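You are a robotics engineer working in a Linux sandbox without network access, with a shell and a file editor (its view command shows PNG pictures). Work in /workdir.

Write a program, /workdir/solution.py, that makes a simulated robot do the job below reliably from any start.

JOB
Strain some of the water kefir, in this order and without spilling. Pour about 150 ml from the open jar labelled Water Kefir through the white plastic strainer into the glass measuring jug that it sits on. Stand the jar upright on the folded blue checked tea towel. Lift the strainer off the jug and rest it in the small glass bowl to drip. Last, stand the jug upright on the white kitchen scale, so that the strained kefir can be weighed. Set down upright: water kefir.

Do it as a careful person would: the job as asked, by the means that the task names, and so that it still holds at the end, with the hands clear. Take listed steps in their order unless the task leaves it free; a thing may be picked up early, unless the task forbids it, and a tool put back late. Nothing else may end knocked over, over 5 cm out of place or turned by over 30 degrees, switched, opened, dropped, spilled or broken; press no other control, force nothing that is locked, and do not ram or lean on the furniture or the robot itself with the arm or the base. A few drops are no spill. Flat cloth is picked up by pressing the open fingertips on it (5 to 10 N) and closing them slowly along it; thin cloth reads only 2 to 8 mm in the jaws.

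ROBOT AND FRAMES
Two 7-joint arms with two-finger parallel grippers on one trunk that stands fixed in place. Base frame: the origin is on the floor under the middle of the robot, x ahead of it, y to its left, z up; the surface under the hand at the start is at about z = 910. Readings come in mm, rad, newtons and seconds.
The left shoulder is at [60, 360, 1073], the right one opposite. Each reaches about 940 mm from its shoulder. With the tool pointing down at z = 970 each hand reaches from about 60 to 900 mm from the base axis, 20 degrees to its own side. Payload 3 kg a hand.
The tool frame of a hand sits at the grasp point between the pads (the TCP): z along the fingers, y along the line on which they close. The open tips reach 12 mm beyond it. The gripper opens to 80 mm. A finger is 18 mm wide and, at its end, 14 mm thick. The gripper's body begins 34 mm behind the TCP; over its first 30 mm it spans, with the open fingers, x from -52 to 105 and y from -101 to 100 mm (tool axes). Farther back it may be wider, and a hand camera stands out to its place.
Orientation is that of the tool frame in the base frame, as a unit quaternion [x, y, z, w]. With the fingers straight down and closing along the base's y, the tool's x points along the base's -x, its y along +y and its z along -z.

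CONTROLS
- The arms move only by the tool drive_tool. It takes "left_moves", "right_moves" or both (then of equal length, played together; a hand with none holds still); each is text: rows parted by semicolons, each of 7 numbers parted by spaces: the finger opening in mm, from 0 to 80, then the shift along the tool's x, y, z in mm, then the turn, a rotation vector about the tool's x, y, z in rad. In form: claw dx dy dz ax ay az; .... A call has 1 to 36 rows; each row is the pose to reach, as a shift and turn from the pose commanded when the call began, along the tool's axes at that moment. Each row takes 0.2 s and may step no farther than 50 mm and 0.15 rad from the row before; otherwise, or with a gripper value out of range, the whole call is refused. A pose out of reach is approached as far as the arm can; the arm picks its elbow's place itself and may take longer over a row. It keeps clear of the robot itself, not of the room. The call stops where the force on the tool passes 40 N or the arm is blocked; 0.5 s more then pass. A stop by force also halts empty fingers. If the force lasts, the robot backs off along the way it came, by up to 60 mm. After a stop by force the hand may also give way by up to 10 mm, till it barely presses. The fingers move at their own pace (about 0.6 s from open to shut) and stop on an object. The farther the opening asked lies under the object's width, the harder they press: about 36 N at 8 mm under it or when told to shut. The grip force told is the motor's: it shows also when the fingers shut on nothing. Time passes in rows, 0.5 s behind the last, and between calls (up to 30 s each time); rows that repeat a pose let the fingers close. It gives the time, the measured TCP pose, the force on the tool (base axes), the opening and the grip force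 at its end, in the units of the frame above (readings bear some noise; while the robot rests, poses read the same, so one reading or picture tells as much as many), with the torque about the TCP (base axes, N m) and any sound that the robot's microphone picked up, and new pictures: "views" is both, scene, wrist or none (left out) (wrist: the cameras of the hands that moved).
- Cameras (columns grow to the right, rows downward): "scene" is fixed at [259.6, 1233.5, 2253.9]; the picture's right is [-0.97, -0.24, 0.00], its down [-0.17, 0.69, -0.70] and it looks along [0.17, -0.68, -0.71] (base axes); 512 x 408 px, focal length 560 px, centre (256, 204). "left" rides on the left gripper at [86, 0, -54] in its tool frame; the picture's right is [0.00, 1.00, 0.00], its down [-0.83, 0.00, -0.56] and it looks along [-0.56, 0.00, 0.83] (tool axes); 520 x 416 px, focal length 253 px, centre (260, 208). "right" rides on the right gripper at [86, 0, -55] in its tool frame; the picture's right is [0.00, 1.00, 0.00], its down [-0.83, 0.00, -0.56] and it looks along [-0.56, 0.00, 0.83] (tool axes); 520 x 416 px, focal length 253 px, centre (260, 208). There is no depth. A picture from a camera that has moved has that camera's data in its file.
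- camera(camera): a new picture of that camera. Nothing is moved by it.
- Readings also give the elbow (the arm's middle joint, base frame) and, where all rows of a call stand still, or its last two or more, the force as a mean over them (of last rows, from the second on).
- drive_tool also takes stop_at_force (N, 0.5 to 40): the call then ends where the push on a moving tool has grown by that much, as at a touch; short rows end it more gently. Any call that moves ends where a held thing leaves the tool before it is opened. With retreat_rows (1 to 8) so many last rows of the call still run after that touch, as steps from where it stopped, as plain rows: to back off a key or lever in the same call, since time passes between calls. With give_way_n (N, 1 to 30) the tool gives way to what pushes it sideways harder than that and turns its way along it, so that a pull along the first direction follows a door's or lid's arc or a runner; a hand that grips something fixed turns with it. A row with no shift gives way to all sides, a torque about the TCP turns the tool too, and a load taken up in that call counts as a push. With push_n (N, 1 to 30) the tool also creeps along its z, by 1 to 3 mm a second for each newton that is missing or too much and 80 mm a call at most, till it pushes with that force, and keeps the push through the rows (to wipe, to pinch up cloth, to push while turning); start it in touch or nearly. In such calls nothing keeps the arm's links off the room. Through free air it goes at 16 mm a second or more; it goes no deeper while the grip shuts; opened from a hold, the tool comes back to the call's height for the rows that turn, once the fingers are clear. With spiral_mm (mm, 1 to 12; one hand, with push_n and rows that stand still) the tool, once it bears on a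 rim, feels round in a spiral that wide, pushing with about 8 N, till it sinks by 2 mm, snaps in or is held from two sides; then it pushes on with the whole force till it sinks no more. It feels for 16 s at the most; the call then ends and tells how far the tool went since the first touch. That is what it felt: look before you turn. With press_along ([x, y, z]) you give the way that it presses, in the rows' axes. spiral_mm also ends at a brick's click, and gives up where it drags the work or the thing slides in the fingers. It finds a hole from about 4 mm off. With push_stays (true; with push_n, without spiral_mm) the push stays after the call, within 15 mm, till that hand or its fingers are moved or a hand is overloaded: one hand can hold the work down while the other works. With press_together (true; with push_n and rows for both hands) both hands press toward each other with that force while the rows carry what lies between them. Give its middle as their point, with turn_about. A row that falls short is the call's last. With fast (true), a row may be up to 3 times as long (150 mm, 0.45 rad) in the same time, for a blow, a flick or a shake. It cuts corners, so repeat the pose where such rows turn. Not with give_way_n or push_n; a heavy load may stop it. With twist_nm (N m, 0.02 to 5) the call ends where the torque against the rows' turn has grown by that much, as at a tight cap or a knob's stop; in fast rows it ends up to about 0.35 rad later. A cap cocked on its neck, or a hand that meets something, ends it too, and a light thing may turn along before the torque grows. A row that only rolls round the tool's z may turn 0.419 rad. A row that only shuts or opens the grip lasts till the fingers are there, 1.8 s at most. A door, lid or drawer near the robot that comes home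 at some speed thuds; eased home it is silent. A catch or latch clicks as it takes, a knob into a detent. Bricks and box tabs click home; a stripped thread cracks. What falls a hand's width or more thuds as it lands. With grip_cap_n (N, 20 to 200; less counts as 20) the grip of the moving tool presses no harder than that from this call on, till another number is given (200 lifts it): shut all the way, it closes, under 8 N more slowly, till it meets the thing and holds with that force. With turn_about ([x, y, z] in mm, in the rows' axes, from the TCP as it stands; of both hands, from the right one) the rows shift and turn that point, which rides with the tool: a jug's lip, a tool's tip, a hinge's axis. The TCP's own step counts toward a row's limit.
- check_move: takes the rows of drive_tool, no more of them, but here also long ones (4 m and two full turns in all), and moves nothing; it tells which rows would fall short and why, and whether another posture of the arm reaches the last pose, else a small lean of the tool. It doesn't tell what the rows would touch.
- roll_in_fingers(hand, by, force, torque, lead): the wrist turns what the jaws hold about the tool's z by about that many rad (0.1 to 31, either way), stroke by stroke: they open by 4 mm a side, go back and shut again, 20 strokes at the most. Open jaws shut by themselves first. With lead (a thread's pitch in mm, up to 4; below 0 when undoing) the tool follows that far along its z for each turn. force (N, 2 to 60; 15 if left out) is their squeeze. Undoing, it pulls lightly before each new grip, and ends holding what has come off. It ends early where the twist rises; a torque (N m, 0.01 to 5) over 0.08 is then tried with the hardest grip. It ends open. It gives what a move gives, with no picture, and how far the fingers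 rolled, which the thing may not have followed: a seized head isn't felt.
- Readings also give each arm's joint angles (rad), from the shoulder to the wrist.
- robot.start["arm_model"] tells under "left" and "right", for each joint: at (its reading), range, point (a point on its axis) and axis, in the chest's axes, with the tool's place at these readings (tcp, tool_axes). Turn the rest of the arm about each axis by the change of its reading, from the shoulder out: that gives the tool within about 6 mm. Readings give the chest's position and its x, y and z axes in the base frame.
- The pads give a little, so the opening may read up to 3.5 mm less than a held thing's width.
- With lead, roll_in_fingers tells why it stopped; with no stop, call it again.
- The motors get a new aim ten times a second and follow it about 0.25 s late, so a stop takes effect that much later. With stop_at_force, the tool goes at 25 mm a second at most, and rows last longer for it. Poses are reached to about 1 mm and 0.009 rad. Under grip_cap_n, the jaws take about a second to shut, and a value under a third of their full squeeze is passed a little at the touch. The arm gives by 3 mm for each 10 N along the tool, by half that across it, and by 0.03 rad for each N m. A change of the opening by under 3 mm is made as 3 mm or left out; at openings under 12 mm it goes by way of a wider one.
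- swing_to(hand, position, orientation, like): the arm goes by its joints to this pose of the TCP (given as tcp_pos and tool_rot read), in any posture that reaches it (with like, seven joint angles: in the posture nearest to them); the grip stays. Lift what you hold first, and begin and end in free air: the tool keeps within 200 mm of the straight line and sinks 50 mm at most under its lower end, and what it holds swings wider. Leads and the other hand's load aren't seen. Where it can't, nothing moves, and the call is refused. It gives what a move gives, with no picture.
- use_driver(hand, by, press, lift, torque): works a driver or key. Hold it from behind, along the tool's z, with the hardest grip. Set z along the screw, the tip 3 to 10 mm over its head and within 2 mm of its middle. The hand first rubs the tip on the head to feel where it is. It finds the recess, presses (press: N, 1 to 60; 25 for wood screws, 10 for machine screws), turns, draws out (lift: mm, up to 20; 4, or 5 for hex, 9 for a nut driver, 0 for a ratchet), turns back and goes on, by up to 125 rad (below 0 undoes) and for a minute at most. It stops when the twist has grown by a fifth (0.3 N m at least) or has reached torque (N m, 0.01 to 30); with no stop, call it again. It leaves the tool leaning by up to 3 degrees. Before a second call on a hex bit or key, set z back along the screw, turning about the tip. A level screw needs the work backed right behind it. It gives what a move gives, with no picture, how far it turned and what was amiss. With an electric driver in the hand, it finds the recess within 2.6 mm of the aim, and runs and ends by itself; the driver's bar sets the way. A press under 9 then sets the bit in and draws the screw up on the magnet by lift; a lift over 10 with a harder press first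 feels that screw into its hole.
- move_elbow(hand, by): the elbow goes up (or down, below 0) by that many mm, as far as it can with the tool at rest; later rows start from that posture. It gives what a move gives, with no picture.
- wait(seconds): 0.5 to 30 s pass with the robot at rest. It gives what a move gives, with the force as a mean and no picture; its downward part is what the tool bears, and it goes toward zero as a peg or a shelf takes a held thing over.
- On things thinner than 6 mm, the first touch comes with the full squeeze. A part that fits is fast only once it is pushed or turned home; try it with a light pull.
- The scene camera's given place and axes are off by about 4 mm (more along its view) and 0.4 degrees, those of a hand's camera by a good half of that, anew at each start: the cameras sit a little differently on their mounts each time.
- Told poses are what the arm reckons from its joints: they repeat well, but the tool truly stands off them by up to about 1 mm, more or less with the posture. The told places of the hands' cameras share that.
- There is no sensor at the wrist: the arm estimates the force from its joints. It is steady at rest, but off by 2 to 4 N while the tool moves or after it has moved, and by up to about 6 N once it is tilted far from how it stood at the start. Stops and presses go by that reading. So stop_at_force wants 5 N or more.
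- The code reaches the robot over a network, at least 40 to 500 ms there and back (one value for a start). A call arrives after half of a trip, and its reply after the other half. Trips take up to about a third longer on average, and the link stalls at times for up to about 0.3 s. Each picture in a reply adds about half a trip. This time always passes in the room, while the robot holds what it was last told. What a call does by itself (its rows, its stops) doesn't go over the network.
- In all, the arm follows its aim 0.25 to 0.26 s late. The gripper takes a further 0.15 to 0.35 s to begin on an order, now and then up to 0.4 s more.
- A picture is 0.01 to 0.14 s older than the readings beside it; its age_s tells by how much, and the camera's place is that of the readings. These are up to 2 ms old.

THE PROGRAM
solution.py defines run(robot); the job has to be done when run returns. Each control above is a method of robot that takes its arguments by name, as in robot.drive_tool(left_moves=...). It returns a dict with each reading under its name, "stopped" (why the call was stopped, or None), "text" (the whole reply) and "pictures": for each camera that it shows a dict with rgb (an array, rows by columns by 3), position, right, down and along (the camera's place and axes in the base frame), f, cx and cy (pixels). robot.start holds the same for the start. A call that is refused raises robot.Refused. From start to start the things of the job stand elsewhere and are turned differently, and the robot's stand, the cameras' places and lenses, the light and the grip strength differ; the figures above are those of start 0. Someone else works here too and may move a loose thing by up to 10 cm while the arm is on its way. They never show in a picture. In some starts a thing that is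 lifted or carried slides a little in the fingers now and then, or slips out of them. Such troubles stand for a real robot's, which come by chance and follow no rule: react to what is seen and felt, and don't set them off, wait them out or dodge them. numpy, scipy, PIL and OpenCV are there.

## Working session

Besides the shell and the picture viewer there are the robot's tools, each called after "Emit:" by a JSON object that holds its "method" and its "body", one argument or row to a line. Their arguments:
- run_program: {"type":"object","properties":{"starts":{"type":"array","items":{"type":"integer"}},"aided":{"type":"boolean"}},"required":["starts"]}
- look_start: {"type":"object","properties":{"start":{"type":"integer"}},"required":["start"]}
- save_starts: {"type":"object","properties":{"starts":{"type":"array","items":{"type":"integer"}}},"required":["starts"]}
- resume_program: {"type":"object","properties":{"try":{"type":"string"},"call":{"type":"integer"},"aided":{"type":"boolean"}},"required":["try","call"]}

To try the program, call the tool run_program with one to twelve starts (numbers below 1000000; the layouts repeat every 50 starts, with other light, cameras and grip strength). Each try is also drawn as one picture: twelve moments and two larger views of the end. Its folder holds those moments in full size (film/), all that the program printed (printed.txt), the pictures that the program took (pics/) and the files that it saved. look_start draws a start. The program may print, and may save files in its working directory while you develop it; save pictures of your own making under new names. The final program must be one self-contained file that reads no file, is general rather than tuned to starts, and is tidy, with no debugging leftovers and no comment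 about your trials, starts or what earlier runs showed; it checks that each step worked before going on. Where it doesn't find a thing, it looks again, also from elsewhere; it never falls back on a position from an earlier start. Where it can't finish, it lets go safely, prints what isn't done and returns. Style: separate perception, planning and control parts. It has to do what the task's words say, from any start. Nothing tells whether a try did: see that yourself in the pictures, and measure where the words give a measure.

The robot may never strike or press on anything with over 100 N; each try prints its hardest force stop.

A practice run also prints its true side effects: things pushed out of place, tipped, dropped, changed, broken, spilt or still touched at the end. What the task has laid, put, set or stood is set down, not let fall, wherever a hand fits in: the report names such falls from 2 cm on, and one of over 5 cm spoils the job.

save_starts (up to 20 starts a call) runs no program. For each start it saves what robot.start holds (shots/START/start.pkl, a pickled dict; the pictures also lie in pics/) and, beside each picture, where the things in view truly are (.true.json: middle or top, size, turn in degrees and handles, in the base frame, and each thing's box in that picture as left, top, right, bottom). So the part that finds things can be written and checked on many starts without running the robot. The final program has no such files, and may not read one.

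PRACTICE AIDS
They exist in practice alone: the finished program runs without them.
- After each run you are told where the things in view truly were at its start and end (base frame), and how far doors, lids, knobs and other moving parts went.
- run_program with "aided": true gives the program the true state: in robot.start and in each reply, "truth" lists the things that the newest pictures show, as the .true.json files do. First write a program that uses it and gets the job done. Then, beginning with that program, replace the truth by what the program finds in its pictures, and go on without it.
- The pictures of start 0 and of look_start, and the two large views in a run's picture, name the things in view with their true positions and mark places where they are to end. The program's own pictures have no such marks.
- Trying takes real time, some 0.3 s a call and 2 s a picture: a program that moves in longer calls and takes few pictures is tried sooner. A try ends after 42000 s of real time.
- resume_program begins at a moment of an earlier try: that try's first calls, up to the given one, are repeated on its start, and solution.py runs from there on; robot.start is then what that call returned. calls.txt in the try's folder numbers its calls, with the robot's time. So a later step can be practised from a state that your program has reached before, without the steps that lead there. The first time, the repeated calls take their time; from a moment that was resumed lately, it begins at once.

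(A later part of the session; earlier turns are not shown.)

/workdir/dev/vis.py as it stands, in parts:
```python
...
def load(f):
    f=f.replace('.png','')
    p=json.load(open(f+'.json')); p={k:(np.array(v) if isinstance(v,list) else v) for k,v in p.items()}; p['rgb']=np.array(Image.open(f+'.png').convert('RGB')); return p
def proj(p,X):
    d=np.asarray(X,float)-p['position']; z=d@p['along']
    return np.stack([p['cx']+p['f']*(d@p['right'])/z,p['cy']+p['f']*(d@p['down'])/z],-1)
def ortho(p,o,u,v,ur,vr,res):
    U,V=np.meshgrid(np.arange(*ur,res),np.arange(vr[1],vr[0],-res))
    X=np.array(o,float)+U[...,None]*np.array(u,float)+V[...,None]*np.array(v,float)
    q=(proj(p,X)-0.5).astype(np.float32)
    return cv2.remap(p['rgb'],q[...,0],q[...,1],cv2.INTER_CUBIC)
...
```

```bash
cd /workdir; ls; ls dev; ls runs; cat dev/base.py
```

```text
dev
pics
runs
shots
solution.py
start0
base.py
e1.py
e2.py
e3.py
e4.py
e5.py
e6.py
e7.py
e8.py
k.txt
mont.py
table.py
table2.py
variants.txt
vis.py
003_start0
004_start0
005_start0
006_start0
007_start15
008_start15
009_start16
009_start4
009_start5
009_start6
009_start8
009_start9
010_start0
011_start0
011_start100
011_start150
011_start50
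012_start16
import numpy as np, json, pickle
from scipy.spatial.transform import Rotation as Rot
from PIL import Image
def unit(v):
    v=np.asarray(v,float); return v/np.linalg.norm(v)
CAM_POS=np.array([86.,0,-54.5]); CAM_AX=np.array([[0,1,0],[-0.8268,0,-0.5625],[-0.5625,0,0.8268]])
def tool_for_cam(cpos,target,up=(0,0,1),roll=0):
    al=unit(np.array(target,float)-cpos)
    # picture's "down" is tool -x mostly; for the default pose that is base +x
    dn=np.array(up,float); dn=unit(dn-al*(dn@al)); rt=np.cross(dn,al)
    C=np.array([rt,dn,al]); C=Rot.from_rotvec(al*roll).apply(C)
    R=C.T@CAM_AX
    R=Rot.from_matrix(R).as_matrix()
    return np.array(cpos,float)-R@CAM_POS,R
class Arm:
    def __init__(s,start,hand):
        m=start['arm_model'][hand]; s.at=np.array(m['at']); s.rng=np.array(m['range']); s.pt=np.array(m['point']); s.ax=np.array([unit(a) for a in m['axis']])
        s.tcp=np.array(m['tcp']); s.R0=Rot.from_matrix(np.array(m['tool_axes']).T).as_matrix()
        s.cp=np.array(start['chest position']); s.cR=np.array(start['chest axes']).T
    def fk(s,q):
        R=s.cR.copy(); t=s.cp.copy(); P=[];A=[]
        for i in range(7):
            P.append(R@s.pt[i]+t);A.append(R@s.ax[i])
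            Ri=Rot.from_rotvec(s.ax[i]*(q[i]-s.at[i])).as_matrix()
            t=t+R@(s.pt[i]-Ri@s.pt[i]); R=R@Ri
        return R@s.tcp+t,R@s.R0,np.array(P),np.array(A)
    def ik(s,p,R,q0,n=80):
        q=np.array(q0,float)
        for _ in range(n):
            p1,R1,P,A=s.fk(q)
            e=np.r_[(p-p1)/300,Rot.from_matrix(R@R1.T).as_rotvec()]
            if np.linalg.norm(e)<1e-3: return q,True
            J=np.vstack([np.cross(A,p1-P).T/300,A.T])
            dq=J.T@np.linalg.solve(J@J.T+1e-3*np.eye(6),e)
            q=np.clip(q+dq*min(1,0.4/np.abs(dq).max()),s.rng[:,0]+.03,s.rng[:,1]-.03)
        return q,False
def savepic(name,p):
    Image.fromarray(p['rgb']).save(name+'.png')
    json.dump({k:(v.tolist() if hasattr(v,'tolist') else v) for k,v in p.items() if k!='rgb'},open(name+'.json','w'))
class Bot:
    def __init__(s,robot):
        s.r=robot; s.last=robot.start; s.arm={h:Arm(robot.start,h) for h in('left','right')}
        s.cmd={h:s.meas(h) for h in('left','right')}; s.open={'left':80,'right':80}
    def meas(s,h):
        return np.array(s.last[h+'_tcp_pos']),Rot.from_quat(s.last[h+'_tool_rot']).as_matrix()
    def path(s,h,poses,opening=None,step=40,astep=.12,hold=0,**kw):
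        if opening is not None: s.open[h]=opening
        seq=[];p0,R0=s.cmd[h]
        for p,R in poses:
            p=np.array(p,float); rv=Rot.from_matrix(R0.T@R).as_rotvec()
            n=max(1,int(np.ceil(max(np.linalg.norm(p-p0)/step,np.linalg.norm(rv)/astep))))
            seq+=[(p0+(p-p0)*k/n,R0@Rot.from_rotvec(rv*k/n).as_matrix()) for k in range(1,n+1)]
            p0,R0=p,R
        seq+=[seq[-1]]*hold
        while seq:
            part,seq=seq[:36],seq[36:]; p0,R0=s.cmd[h]
            rows=';'.join(' '.join('%.4f'%v for v in [s.open[h],*(R0.T@(p-p0)),*Rot.from_matrix(R0.T@R).as_rotvec()]) for p,R in part)
            s.last=s.r.drive_tool(**{h+'_moves':rows},**kw)
            s.cmd[h]=part[-1]
            pm,Rm=s.meas(h)
            if s.last['stopped'] or np.linalg.norm(pm-part[-1][0])>15:
                print('STOP',h,s.last['t'],s.last['stopped'],[l for l in s.last['text'].split('\n') if 'reach' in l]); s.cmd[h]=(pm,Rm); break
        return s.last
    def go(s,h,p,R=None,**kw):
        return s.path(h,[(p,s.cmd[h][1] if R is None else R)],**kw)
    def swing(s,h,p,R,like=None):
        kw={} if like is None else {'like':[float(v) for v in like]}
        s.last=s.r.swing_to(hand=h,position=[float(v) for v in p],orientation=[float(v) for v in Rot.from_matrix(R).as_quat()],**kw)
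        s.cmd[h]=(np.array(p,float),R); return s.last
    def pic(s,c):
        return s.r.camera(camera=c)['pictures'][c]
def thing(rep,name):
    for t in rep['truth']:
        if t['name']==name: return t
DOWN=Rot.from_quat([0,1,0,0]).as_matrix()
UP=np.array([0,0,1.])
def Rz(d): return Rot.from_euler('z',d,degrees=True).as_matrix()
def Ry(d): return Rot.from_euler('y',d,degrees=True).as_matrix()
def Rax(a,d): return Rot.from_rotvec(unit(a)*np.radians(d)).as_matrix()
def hz(d): return np.array([np.cos(np.radians(d)),np.sin(np.radians(d)),0])
def leaned(psi,beta): return Rz(psi)@Ry(-beta)@DOWN
def brief(r,h): return (r['t'],r[h+'_tcp_pos'],r[h+'_force'],r[h+'_wrist_torque'],r[h+'_width'],r[h+'_gripper_force'],r['stopped'])
```

```bash
cd /workdir; cat dev/e7.py; echo ------; cat dev/e8.py; echo -----; cat dev/vis.py
```

```text
def run(robot):
    b=Bot(robot); H='right'
    def jar(r):
        t=thing(r,'water kefir jar')
        if not t: return None
        p,R=b.meas(H); return (np.round(R.T@(np.array(t['centre'])-p),1).tolist(),t['tilt'])
    J=np.array(thing(robot.start,'water kefir jar')['centre']); t=thing(robot.start,'white plastic strainer')
    S=np.array(t['centre'])-50*hz(t['yaw']); S[2]=1013
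    b.go('left',[400,420,1300])
    beta=45; psi=np.degrees(np.arctan2(J[1]+360,J[0]-60)); R=leaned(psi,beta); G=np.array([J[0],J[1],1073.5])-hz(psi)*1
    b.go(H,G-hz(psi)*40+UP*70,R)
    b.go(H,G-hz(psi)*25,R,step=15,hold=1); b.go(H,G,step=3)
    r=b.go(H,G,opening=0,hold=5)
    b.go(H,G+UP*30,step=6); b.go(H,G+UP*90,step=15)
    k=int(open('/workdir/dev/k.txt').read()); open('/workdir/dev/k.txt','w').write(str(k+1))
    V=eval(open('/workdir/dev/variants.txt').read())[k]; print('VARIANT',V)
    au=-25; u=hz(au); lf=hz(au+90); psi=au+45; kap=np.radians(48)
    Cl=47*(np.cos(kap)*u+np.sin(kap)*lf)-133.5*UP; Ll=38*u+4.5*UP
    C=S+V['fwd']*u+V['h']*UP-Rax(lf,72)@(Ll-Cl)
    def pose(th):
        T=Rax(lf,th); return C+T@(-Cl-hz(psi)*1),T@leaned(psi,beta)
    r=b.go(H,*pose(0),step=20,astep=.06)
    RL=leaned(au-65,75); P=C-RL@np.array([-9,0,12.]); back=-RL[:,2]
    b.go('left',P+back*80+UP*100,RL,opening=0); b.go('left',P+back*20); r=b.go('left',P,step=4,views='both',hold=1); print(jar(r))
    b.path(H,[pose(a) for a in np.linspace(0,58,20)[1:]])
    n=int(19/V['rate']/.2)
    seq=[pose(a) for a in np.linspace(58,77,n+1)[1:]]+[pose(77)]*V.get('hold',3)+[pose(a) for a in np.arange(77,55,-V.get('back',10)*.2)[1:]]
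    b.path(H,seq,views='none'); b.pic('left')
    r=b.path(H,[pose(a) for a in np.linspace(55,0,20)[1:]]); print(brief(r,H))
    robot.wait(seconds=3); b.pic('left')
    r=b.go('left',P+back*60,views='both'); print(jar(r))
------
def run(robot):
    b=Bot(robot); H='left'; known={}
    def upd(r):
        for t in r.get('truth',[]): known[t['name']]=t
        return r
    def rel(r,n):
        upd(r); t=known[n]; p,R=b.meas(H)
        return '%.0fs %s %d w%.1f f%.0f Fz%.1f'%(b.last['t'],np.round(R.T@(np.array(t['centre'])-p),1).tolist(),t['tilt'],b.last[H+'_width'],b.last[H+'_gripper_force'],b.last[H+'_force'][2])
    upd(robot.start)
    r=robot.check_move(left_moves='80 -100 0 0 0 0 0;80 -600 0 100 0 0 0; 80 0 0 0 0 0 3;80 0 0 0 0 0 0'); print(r)
    print(robot.check_move(left_moves='80 -100 0 0 0 0 0;80 0 0 0 0 0 1'))
    b.go('right',[330,-520,1280])
    n='white plastic strainer'; t=known[n]; S=np.array(t['centre'])-50*hz(t['yaw']); yaw=t['yaw']
    G=S+85*hz(yaw); G[2]=1012; R=leaned(yaw,22)
    b.go(H,G+UP*140,R,opening=45,views='wrist'); b.go(H,G+UP*20); b.go(H,G,step=5,views='wrist')
    r=b.go(H,G,opening=0,hold=5,views='wrist'); print(rel(r,n))
    r=b.go(H,G+UP*70,step=10,views='wrist'); print(rel(r,n))
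    B=np.array(known['small glass bowl']['centre']); y2=-110; G2=B+85*hz(y2); G2[2]=1012-37; R2=leaned(y2,22)
    b.go(H,G2+UP*107,R2,step=25,astep=.08,views='wrist')
    p,Rc=tool_for_cam(B+hz(-120)*280+UP*260,B); b.go('right',p,Rc,views='wrist')
    b.go(H,G2+UP*20,step=10); b.pic('right'); r=b.go(H,G2+UP*2,step=3,views='wrist'); print(rel(r,n))
    r=b.go(H,G2+UP*2,opening=45,hold=4,views='wrist'); print(known[n]);b.go(H,G2+UP*120,step=15); upd({'truth':robot.camera(camera='right')['truth']}); print(known[n],known['small glass bowl'])
    b.go('right',[330,-520,1280],DOWN)
    n='glass measuring jug'; t=known[n]; J=np.array(t['centre'])-17*hz(t['yaw']); a=150
    G=J+54*hz(a); G[2]=1006-22; R=Rax(hz(a+90),6)@leaned(a-90,0)
    R=Rax(hz(a+90),6)@leaned(a+90-360,0)
    b.go(H,[J[0],J[1],1130],leaned(-30,0),views='wrist',opening=40)
    b.go(H,G-R[:,2]*100,R,views='wrist'); b.go(H,G,step=8,views='wrist')
    r=b.go(H,G,opening=0,hold=5,views='wrist'); print(rel(r,n),known[n])
    r=b.go(H,G+UP*40,step=5,views='wrist'); print(rel(r,n))
    r=b.go(H,G+UP*80,step=10,views='wrist'); print(rel(r,n))
    P=np.array(known['kitchen scale pan']['top']); T=Rz(60); G2=P+T@(G-[J[0],J[1],910])
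    r=b.go(H,G2+UP*62,T@R,step=20,astep=.08,views='wrist'); print(rel(r,n))
    b.go(H,G2+UP*20,step=10)
    r=b.go(H,G2,step=3,views='wrist'); print(rel(r,n))
    r=b.go(H,G2,opening=40,hold=4,views='wrist'); print(rel(r,n))
    b.go(H,G2-(T@R)[:,2]*80,step=10)
    r=b.go(H,P+[0,-40,200],DOWN,views='wrist');upd(r); print(known[n])
-----
import numpy as np, json, cv2
from PIL import Image
def load(f):
    f=f.replace('.png','')
    p=json.load(open(f+'.json')); p={k:(np.array(v) if isinstance(v,list) else v) for k,v in p.items()}; p['rgb']=np.array(Image.open(f+'.png').convert('RGB')); return p
def proj(p,X):
    d=np.asarray(X,float)-p['position']; z=d@p['along']
    return np.stack([p['cx']+p['f']*(d@p['right'])/z,p['cy']+p['f']*(d@p['down'])/z],-1)
def ortho(p,o,u,v,ur,vr,res):
    U,V=np.meshgrid(np.arange(*ur,res),np.arange(vr[1],vr[0],-res))
    X=np.array(o,float)+U[...,None]*np.array(u,float)+V[...,None]*np.array(v,float)
    q=(proj(p,X)-0.5).astype(np.float32)
    return cv2.remap(p['rgb'],q[...,0],q[...,1],cv2.INTER_CUBIC)
def grid(im,ur,vr,res,st=10):
    im=im.copy(); ov=im.copy()
    for u in range(int(np.ceil(ur[0]/st)*st),int(ur[1]),st):
        x=int((u-ur[0])/res); cv2.line(ov,(x,0),(x,im.shape[0]),(0,255,255),1)
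        if u%(2*st)==0: cv2.putText(im,str(u),(x-8,10),0,.35,(255,0,255)); cv2.putText(ov,str(u),(x-8,10),0,.35,(255,0,255))
    for v in range(int(np.ceil(vr[0]/st)*st),int(vr[1]),st):
        y=int((vr[1]-v)/res); cv2.line(ov,(0,y),(im.shape[1],y),(0,255,255),1)
        cv2.putText(im,str(v),(0,y),0,.35,(255,0,255)); cv2.putText(ov,str(v),(0,y),0,.35,(255,0,255))
    return cv2.addWeighted(im,.8,ov,.2,0)
def side(p,c,ur,vr,res):
    d=np.array([c[0],c[1],0])-p['position']*[1,1,0]; d/=np.linalg.norm(d); u=np.cross(d,[0,0,1])
    return grid(ortho(p,[c[0],c[1],910],u,[0,0,1],ur,vr,res),ur,vr,res)
```

```bash
cd /workdir; python3 - <<'E'
import re
t=open('runs/012_start16/printed.txt').read()
for m in re.finditer(r"'text': ('(?:[^'\\]|\\.)*'|\"(?:[^\"\\]|\\.)*\")",t):
    print(m.group(1)[:1500]); print('--')
for l in t.split('\n')[:2]:
    print(re.sub(r"'truth': \[.*\]","",l)[:1500])
E
ls runs/012_start16/pics | tr '\n' ' '; cat runs/012_start16/calls.txt | cut -c1-120 | head -60
```

```text
'left hand would fall short: row 2, 3 (row 2: the arm is stretched; short by 388.0 mm and 0.0 rad; another posture of the arm reaches the last pose)'
--
'every row is in reach'
--
{'stopped': None, 'text': 'left hand would fall short: row 2, 3 (row 2: the arm is stretched; short by 388.0 mm and 0.0 rad; another posture of the arm reaches the last pose)', 'left hand would fall short': 'row 2, 3 (row 2: the arm is stretched; short by 388.0 mm and 0.0 rad; another posture of the arm reaches the last pose)', , 'pictures': {}}
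{'stopped': None, 'text': 'every row is in reach', 'every row is in reach': '', , 'pictures': {}}
000_left.json 000_left.png 000_right.json 000_right.png 000_scene.json 000_scene.png 004_left.json 004_left.png 007_left.json 007_left.png 008_left.json 008_left.png 010_left.json 010_left.png 011_left.json 011_left.png 013_right.json 013_right.png 016_right.json 016_right.png 017_left.json 017_left.png 019_left.json 019_left.png 021_right.json 021_right.png 024_left.json 024_left.png 025_left.json 025_left.png 027_left.json 027_left.png 028_left.json 028_left.png 030_left.json 030_left.png 031_left.json 031_left.png 032_left.json 032_left.png 035_left.json 035_left.png 036_left.json 036_left.png 039_left.json 039_left.png 1 0.1 s check_move
2 0.2 s check_move
3 2.9 s drive_tool
4 6.2 s drive_tool
5 7.5 s drive_tool
6 9.0 s drive_tool
7 11.3 s drive_tool
8 13.4 s drive_tool
9 17.3 s drive_tool
10 22.4 s drive_tool
11 26.6 s drive_tool
12 26.7 s camera
13 28.6 s drive_tool
14 30.7 s drive_tool
15 33.0 s drive_tool
16 33.1 s camera
17 38.2 s drive_tool
18 41.2 s drive_tool
19 44.7 s drive_tool
20 48.0 s drive_tool
21 50.6 s drive_tool
22 52.9 s drive_tool
23 54.4 s drive_tool
24 59.1 s drive_tool
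25 60.8 s drive_tool
26 62.8 s drive_tool
27 65.8 s drive_tool
28 68.3 s drive_tool
29 70.7 s drive_tool
```

View /workdir/start0/pics/000_scene.png

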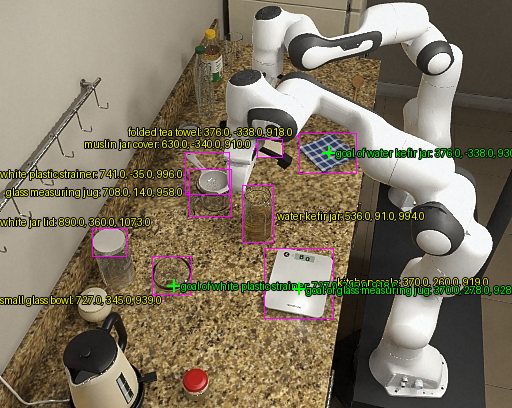

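View /workdir/start0/pics/000_left.png

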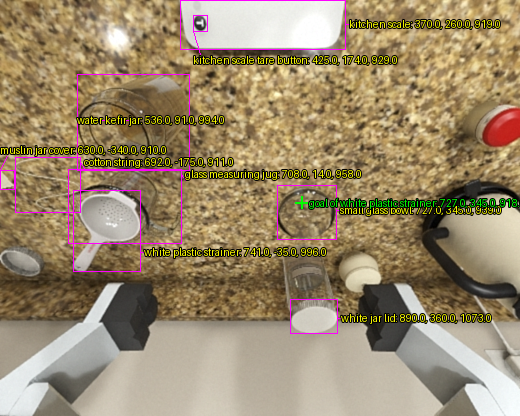

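View /workdir/start0/pics/000_right.png

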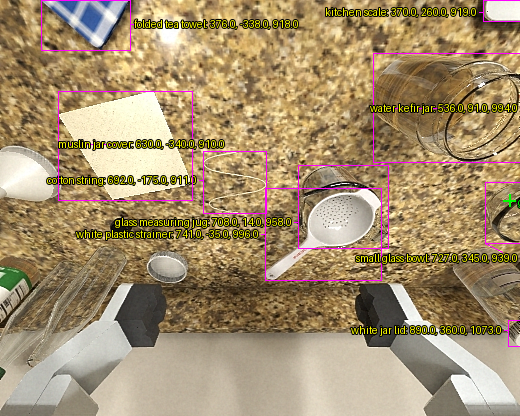

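```bash
cd /workdir; cat dev/mont.py; python3 dev/mont.py /tmp/m.png 3 1 runs/012_start16/pics/{004_left,013_right,021_right,024_left,035_left,039_left}.png; cat dev/table2.py; python3 dev/table2.py
```

```text
import sys
from PIL import Image, ImageDraw
def mont(files,out,cols=3,scale=1.0):
    ims=[Image.open(f).convert('RGB') for f in files]
    w=int(max(i.width for i in ims)*scale);h=int(max(i.height for i in ims)*scale)
    M=Image.new('RGB',(w*cols,h*((len(ims)+cols-1)//cols)))
    for k,(i,f) in enumerate(zip(ims,files)):
        i=i.resize((int(i.width*scale),int(i.height*scale)),Image.LANCZOS); ImageDraw.Draw(i).text((3,3),f.split('/')[-1],fill=(255,0,255)); M.paste(i,(w*(k%cols),h*(k//cols)))
    M.save(out)
if __name__=='__main__':
    mont(sys.argv[4:],sys.argv[1],int(sys.argv[2]),float(sys.argv[3]))
import json,glob,pickle,os
import numpy as np
for s in sorted(int(x) for x in os.listdir('shots')):
    th={}
    for c in ['scene','left','right']:
        for t in json.load(open(f'shots/{s}/pics/000_{c}.true.json'))['things']: th.setdefault(t['name'],t)
    st=pickle.load(open(f'shots/{s}/start.pkl','rb'))
    g=lambda n:(tuple(int(v) for v in th[n]['centre'][:2])+(int(th[n]['yaw']),)) if n in th else None
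    print(s,'jar',g('water kefir jar'),'jug',g('glass measuring jug'),'str',g('white plastic strainer'),'bowl',g('small glass bowl'),'towel',g('folded tea towel'),'scale',g('kitchen scale'))
0 jar (536, 91, 87) jug (708, 14, 60) str (741, -35, -40) bowl (727, 345, 108) towel (376, -338, 136) scale (370, 260, 0)
1 jar (523, -176, -126) jug (808, -86, 60) str (841, -135, -40) bowl (778, 347, 93) towel (444, -416, -49) scale (470, 160, 0)
2 jar (637, -128, 87) jug (808, -86, 60) str (841, -135, -40) bowl (724, 284, -120) towel (502, -422, 113) scale (470, 160, 0)
3 jar (563, 189, -93) jug (708, 14, 60) str (741, -35, -40) bowl (578, 407, 176) towel (315, -265, 28) scale (370, 260, 0)
4 jar (396, 27, 76) jug (708, -36, 60) str (741, -85, -40) bowl (601, 336, -132) towel (330, -243, 156) scale (370, 210, 0)
5 jar (328, -34, 39) jug (658, -36, 60) str (691, -85, -40) bowl (663, 389, 32) towel (367, -238, 22) scale (320, 210, 0)
6 jar (436, 45, 103) jug (658, 14, 60) str (691, -35, -40) bowl (556, 342, -106) towel (279, -199, 78) scale (320, 260, 0)
7 jar (584, 209, 149) jug (708, 14, 60) str (741, -35, -40) bowl (665, 427, 90) towel (366, -360, 48) scale (370, 260, 0)
8 jar (360, -33, -162) jug (658, -36, 60) str (691, -85, -40) bowl (542, 363, -83) towel (268, -223, -98) scale (320, 210, 0)
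9 jar (329, -130, 132) jug (708, -36, 60) str (741, -85, -40) bowl (699, 393, 20) towel (352, -383, -66) scale (370, 210, 0)
10 jar (663, 240, 92) jug (758, 64, 60) str (791, 15, -40) bowl (759, 410, 43) towel (373, -67, -157) scale (420, 310, 0)
11 jar (397, -164, -73) jug (708, -86, 60) str (741, -135, -40) bowl (714, 154, 149) towel (350, -361, -178) scale (370, 160, 0)
12 jar (571, -125, -61) jug (758, -36, 60) str (791, -85, -40) bowl (596, 253, -102) towel (378, -293, -80) scale (420, 210, 0)
13 jar (363, -19, 22) jug (758, 14, 60) str (791, -35, -40) bowl (585, 347, -77) towel (392, -334, -151) scale (420, 260, 0)
14 jar (345, -16, 66) jug (758, -36, 60) str (791, -85, -40) bowl (682, 427, 100) towel (441, -293, -174) scale (420, 210, 0)
15 jar (507, 41, -25) jug (708, 14, 60) str (741, -35, -40) bowl (699, 448, 92) towel (335, -365, -77) scale (370, 260, 0)
16 jar (450, -109, 86) jug (658, 14, 60) str (691, -35, -40) bowl (521, 338, -36) towel (287, -298, 114) scale (320, 260, 0)
17 jar (529, -93, -12) jug (758, 14, 60) str (791, -35, -40) bowl (665, 470, 14) towel (369, -313, 172) scale (420, 260, 0)
18 jar (390, -131, -39) jug (758, -36, 60) str (791, -85, -40) bowl (668, 409, 122) towel (400, -339, -77) scale (420, 210, 0)
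19 jar (352, -48, -29) jug (708, 64, 60) str (741, 15, -40) bowl (687, 435, 25) towel (358, -296, 89) scale (370, 310, 0)
20 jar (287, 54, -65) jug (658, 14, 60) str (691, -35, -40) bowl (539, 433, 127) towel (366, -400, 111) scale None
21 jar (458, -83, -50) jug (708, 14, 60) str (741, -35, -40) bowl (654, 470, 99) towel (399, -340, 70) scale (370, 260, 0)
22 jar (471, 6, 107) jug (708, -36, 60) str (741, -85, -40) bowl (582, 426, -84) towel (365, -285, 28) scale (370, 210, 0)
23 jar (344, -26, 157) jug (758, -36, 60) str (791, -85, -40) bowl (671, 255, 138) towel (370, -473, -169) scale (420, 210, 0)
24 jar (420, 64, 146) jug (658, 64, 60) str (691, 15, -40) bowl (648, 373, 79) towel (325, -168, 61) scale (320, 310, 0)
25 jar (360, -85, -159) jug (708, 14, 60) str (741, -35, -40) bowl (547, 325, 138) towel (377, -346, -27) scale None
26 jar (251, 66, -135) jug (658, 14, 60) str (691, -35, -40) bowl (659, 347, 78) towel (329, -228, 5) scale None
27 jar (404, -75, -73) jug (708, -86, 60) str (741, -135, -40) bowl (732, 220, -30) towel (377, -296, -110) scale (370, 160, 0)
28 jar (379, 111, -138) jug (658, 64, 60) str (691, 15, -40) bowl (510, 336, -75) towel (352, -113, 121) scale (320, 310, 0)
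29 jar (292, -61, -63) jug (708, 14, 60) str (741, -35, -40) bowl (613, 366, 33) towel (346, -289, 169) scale (370, 260, 0)
```

View /tmp/m.png

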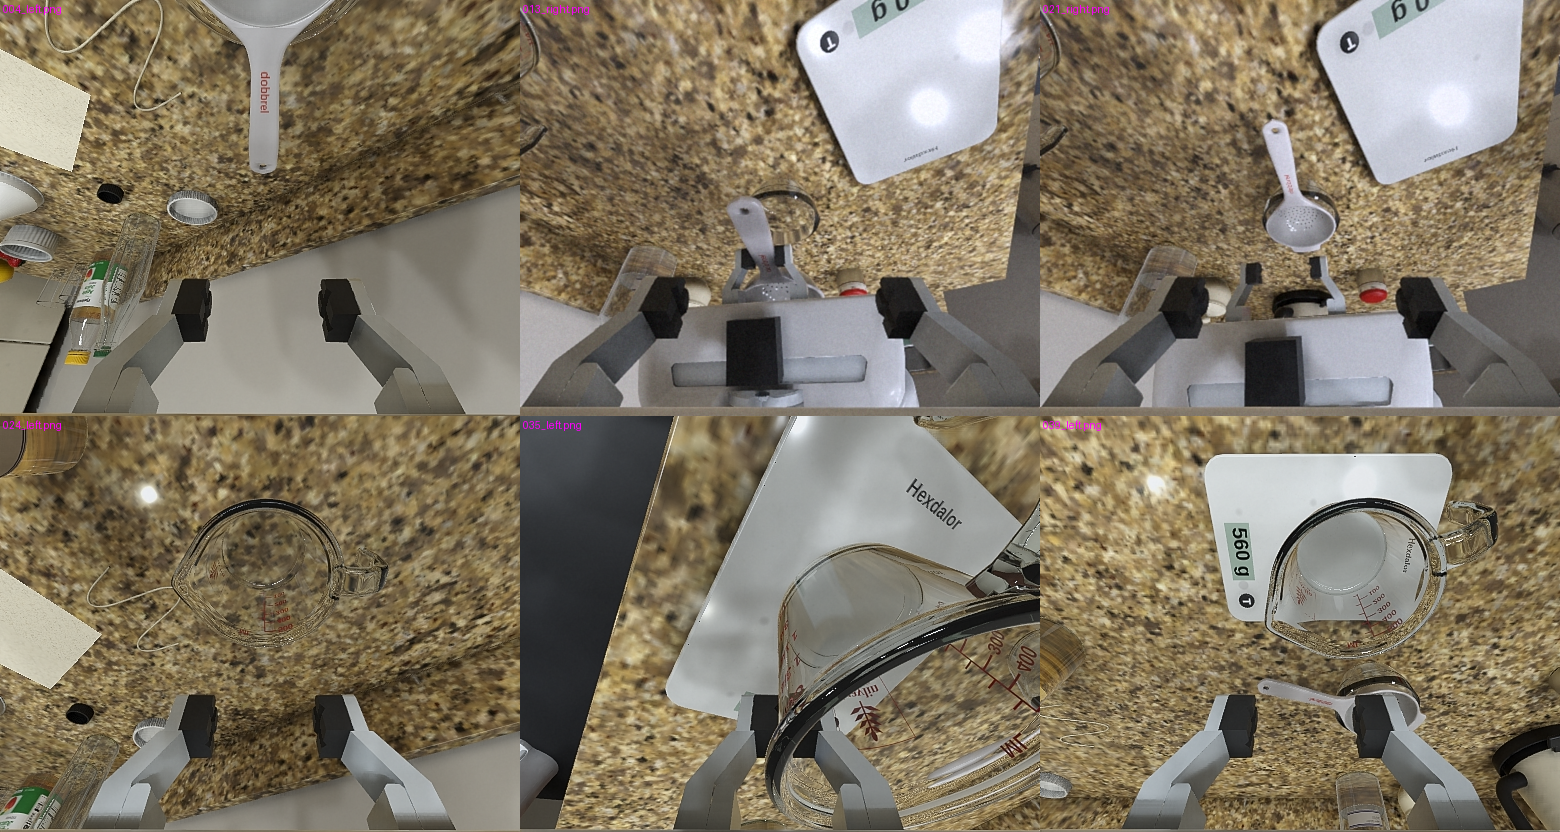

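```bash
cd /workdir; cat > dev/lib.py <<'E'
import json,pickle,glob,os,numpy as np,cv2
from vis import *
def truth_shot(s):
    th={}
    for c in ['scene','left','right']:
        for t in json.load(open(f'/workdir/shots/{s}/pics/000_{c}.true.json'))['things']: th.setdefault(t['name'],t)
    return th
def shot(s):
    return pickle.load(open(f'/workdir/shots/{s}/start.pkl','rb'))
def tile(ims,cols):
    h=max(i.shape[0] for i in ims);w=max(i.shape[1] for i in ims)
    M=np.zeros((h*((len(ims)+cols-1)//cols),w*cols,3),np.uint8)
    for k,i in enumerate(ims):
        if i.ndim==2: i=np.dstack([i]*3)
        M[h*(k//cols):h*(k//cols)+i.shape[0],w*(k%cols):w*(k%cols)+i.shape[1]]=i
    return M
def show(ims,cols,out='/tmp/m.png'):
    Image.fromarray(tile(ims,cols)).save(out)
def hz(d): return np.array([np.cos(np.radians(d)),np.sin(np.radians(d)),0])
E
cd dev; python3 - <<'E'
from lib import *
rows={'water kefir jar':(1078,[]),'small glass bowl':(969,[]),'white plastic strainer':(1010,[])}
for s in range(30):
    th=truth_shot(s); st=shot(s)
    for n,(z,L) in rows.items():
        c=np.array(th[n]['centre'],float); c[2]=z
        if 'strainer' in n: c-=50*hz(th[n]['yaw'])
        for h in('left','right'):
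            p={k:(np.array(v) if isinstance(v,list) else v) for k,v in st['pictures'][h].items()}
            q=proj(p,c)
            if 50<q[0]<470 and 40<q[1]<260 and len(L)<16:
                L.append(ortho(p,c,[1,0,0],[0,1,0],(-90,90),(-90,90),1.0))
show(sum([v[1]+[v[1][0]*0]*(16-len(v[1])) for v in rows.values()],[]),8)
E
```

```text
(no output)
```

View /tmp/m.png

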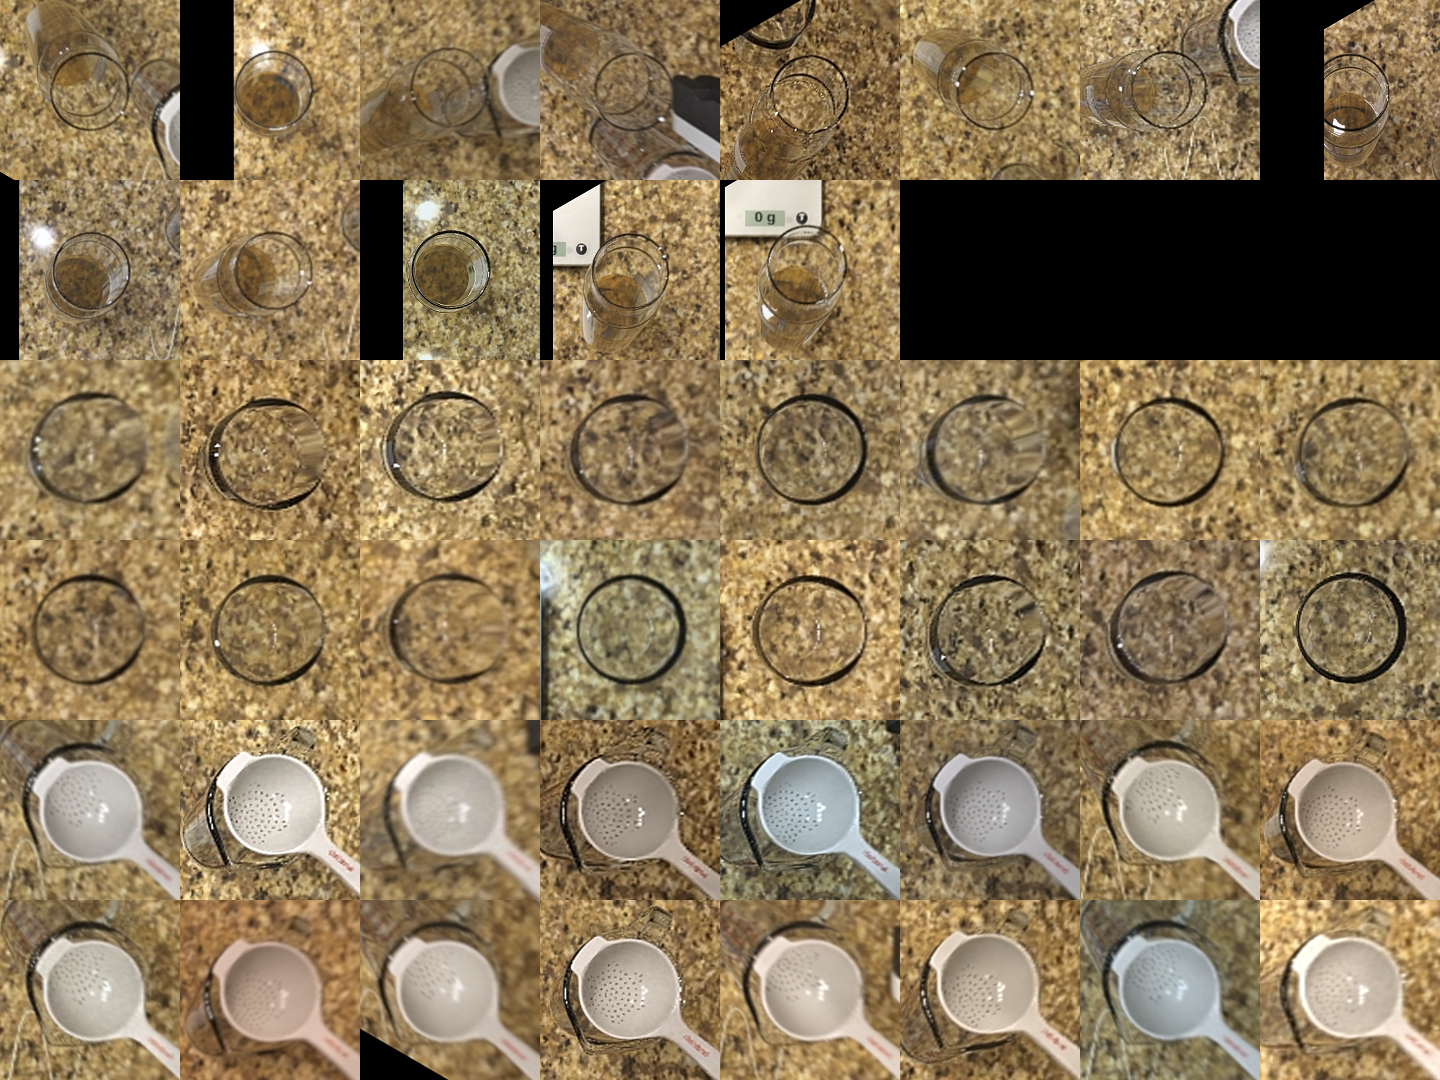

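```bash
cd /workdir/dev; cat >> lib.py <<'E'
def spic(st,h): return {k:(np.array(v) if isinstance(v,list) else v) for k,v in st['pictures'][h].items()}
E
python3 - <<'E'
from lib import *
ims=[]
for s in [0,1,4,8,9,12,20,25]:
    st=shot(s)
    for h in('left','right'):
        p=spic(st,h); f=cv2.GaussianBlur(p['rgb'].astype(np.float32),(0,0),.8); L=np.log(f+8)
        med=np.median(L[:280].reshape(-1,3),0)
        w=(L[...,2]-L[...,0])-np.median((L[...,2]-L[...,0])[:280]); b=L[...,2]-med[2]
        white=np.clip((w-.25)/.2,0,1)*np.clip((b-.3)/.3,0,1)
        blue=np.clip((w-.85)/.2,0,1)
        o=np.dstack([white,white,np.maximum(white,blue)])*255; o[blue>.5]=(0,100,255)
        ims+= [cv2.resize(p['rgb'][:330],None,fx=.6,fy=.6,interpolation=cv2.INTER_AREA),cv2.resize(o[:330].astype(np.uint8),None,fx=.6,fy=.6,interpolation=cv2.INTER_AREA)]
show(ims[:30],6)
E
```

```text
(no output)
```

View /tmp/m.png

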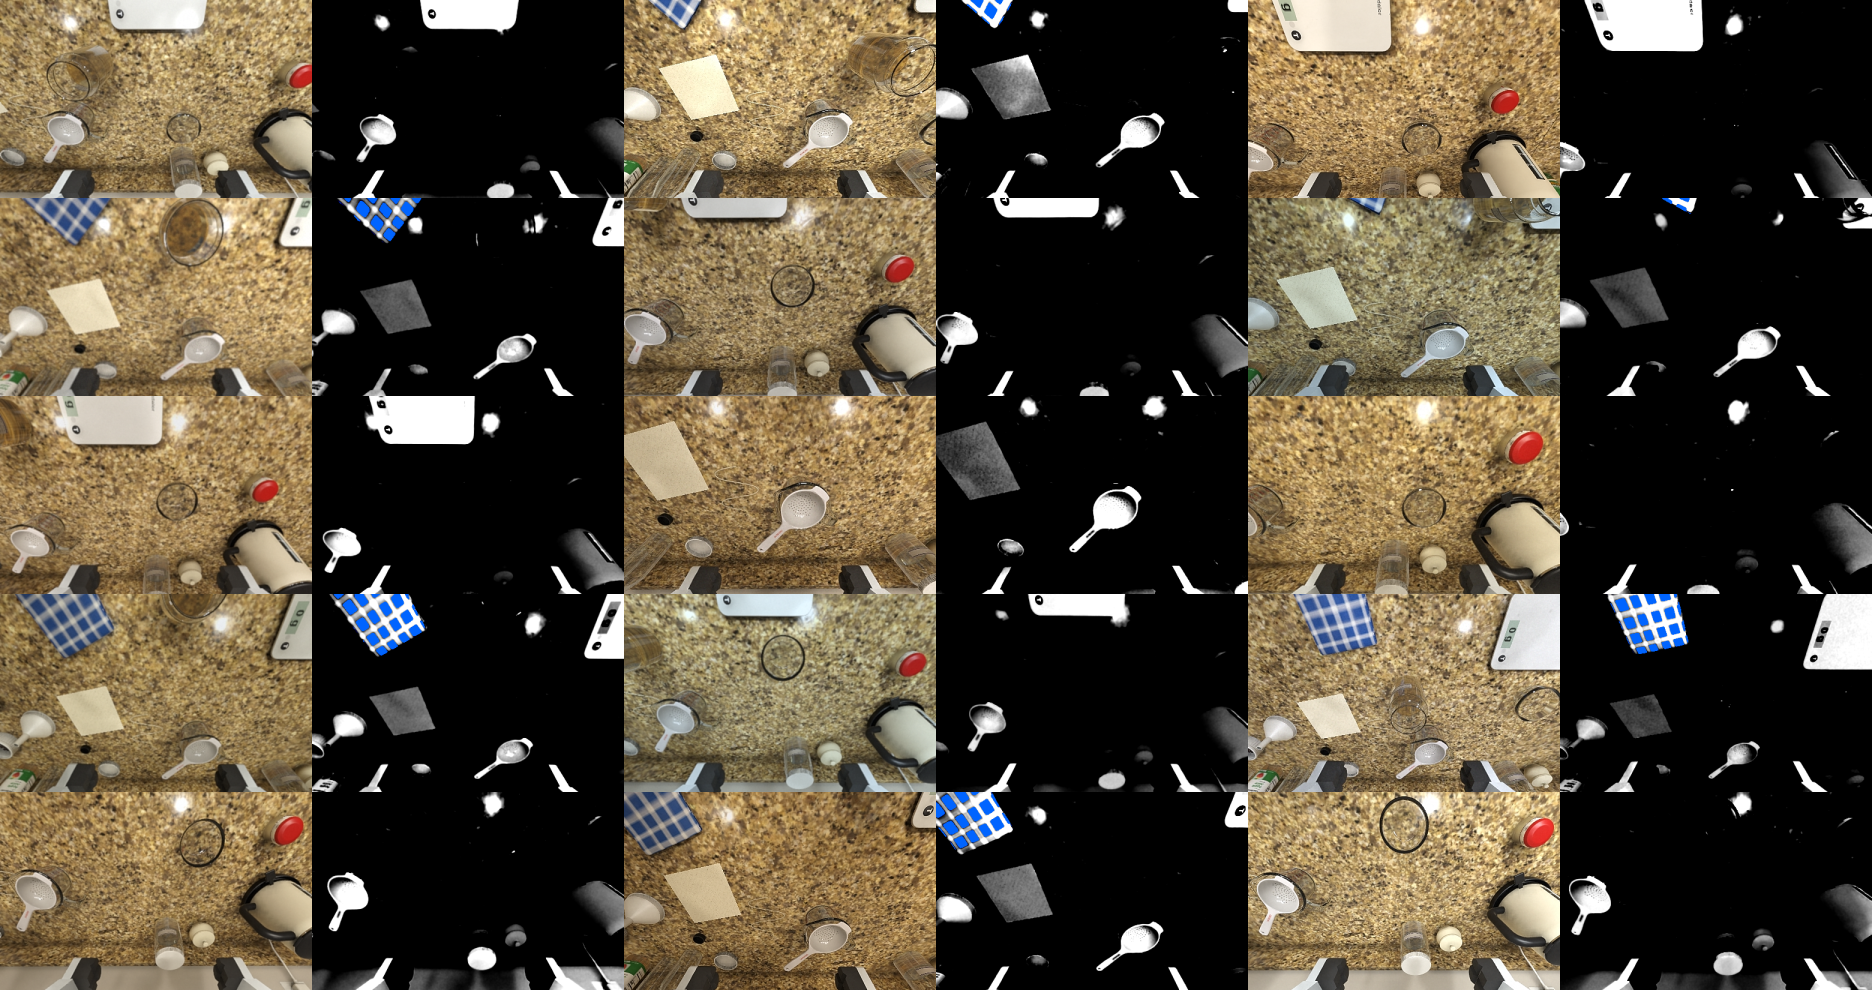

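```bash
cd /workdir; ls runs/011_start0/pics runs/011_start50/pics | grep png | tr '\n' ' '; a=($(ls runs/011_start0/pics/*left.png)); b=($(ls runs/011_start50/pics/*left.png)); python3 dev/mont.py /tmp/m.png 3 1 ${a[1]} ${a[2]} ${a[3]} ${b[1]} ${b[2]} ${b[3]}; sed -n 1,3p runs/011_start0/printed.txt | cut -c1-200
```

```text
000_left.png 000_right.png 000_scene.png 014_left.png 014_scene.png 018_left.png 022_left.png 023_left.png 023_scene.png 000_left.png 000_right.png 000_scene.png 014_left.png 014_scene.png 019_left.png 023_left.png 024_left.png 024_scene.png VARIANT {'fwd': -8, 'h': 50, 'rate': 6}
([60.0, -0.6, 53.9], 4)
(38.4, [545.2, 69.4, 1159.9], [-0.5, -1.0, -6.7], [-0.29, 0.2, 0.09], 79.0, 36.2, None)
```

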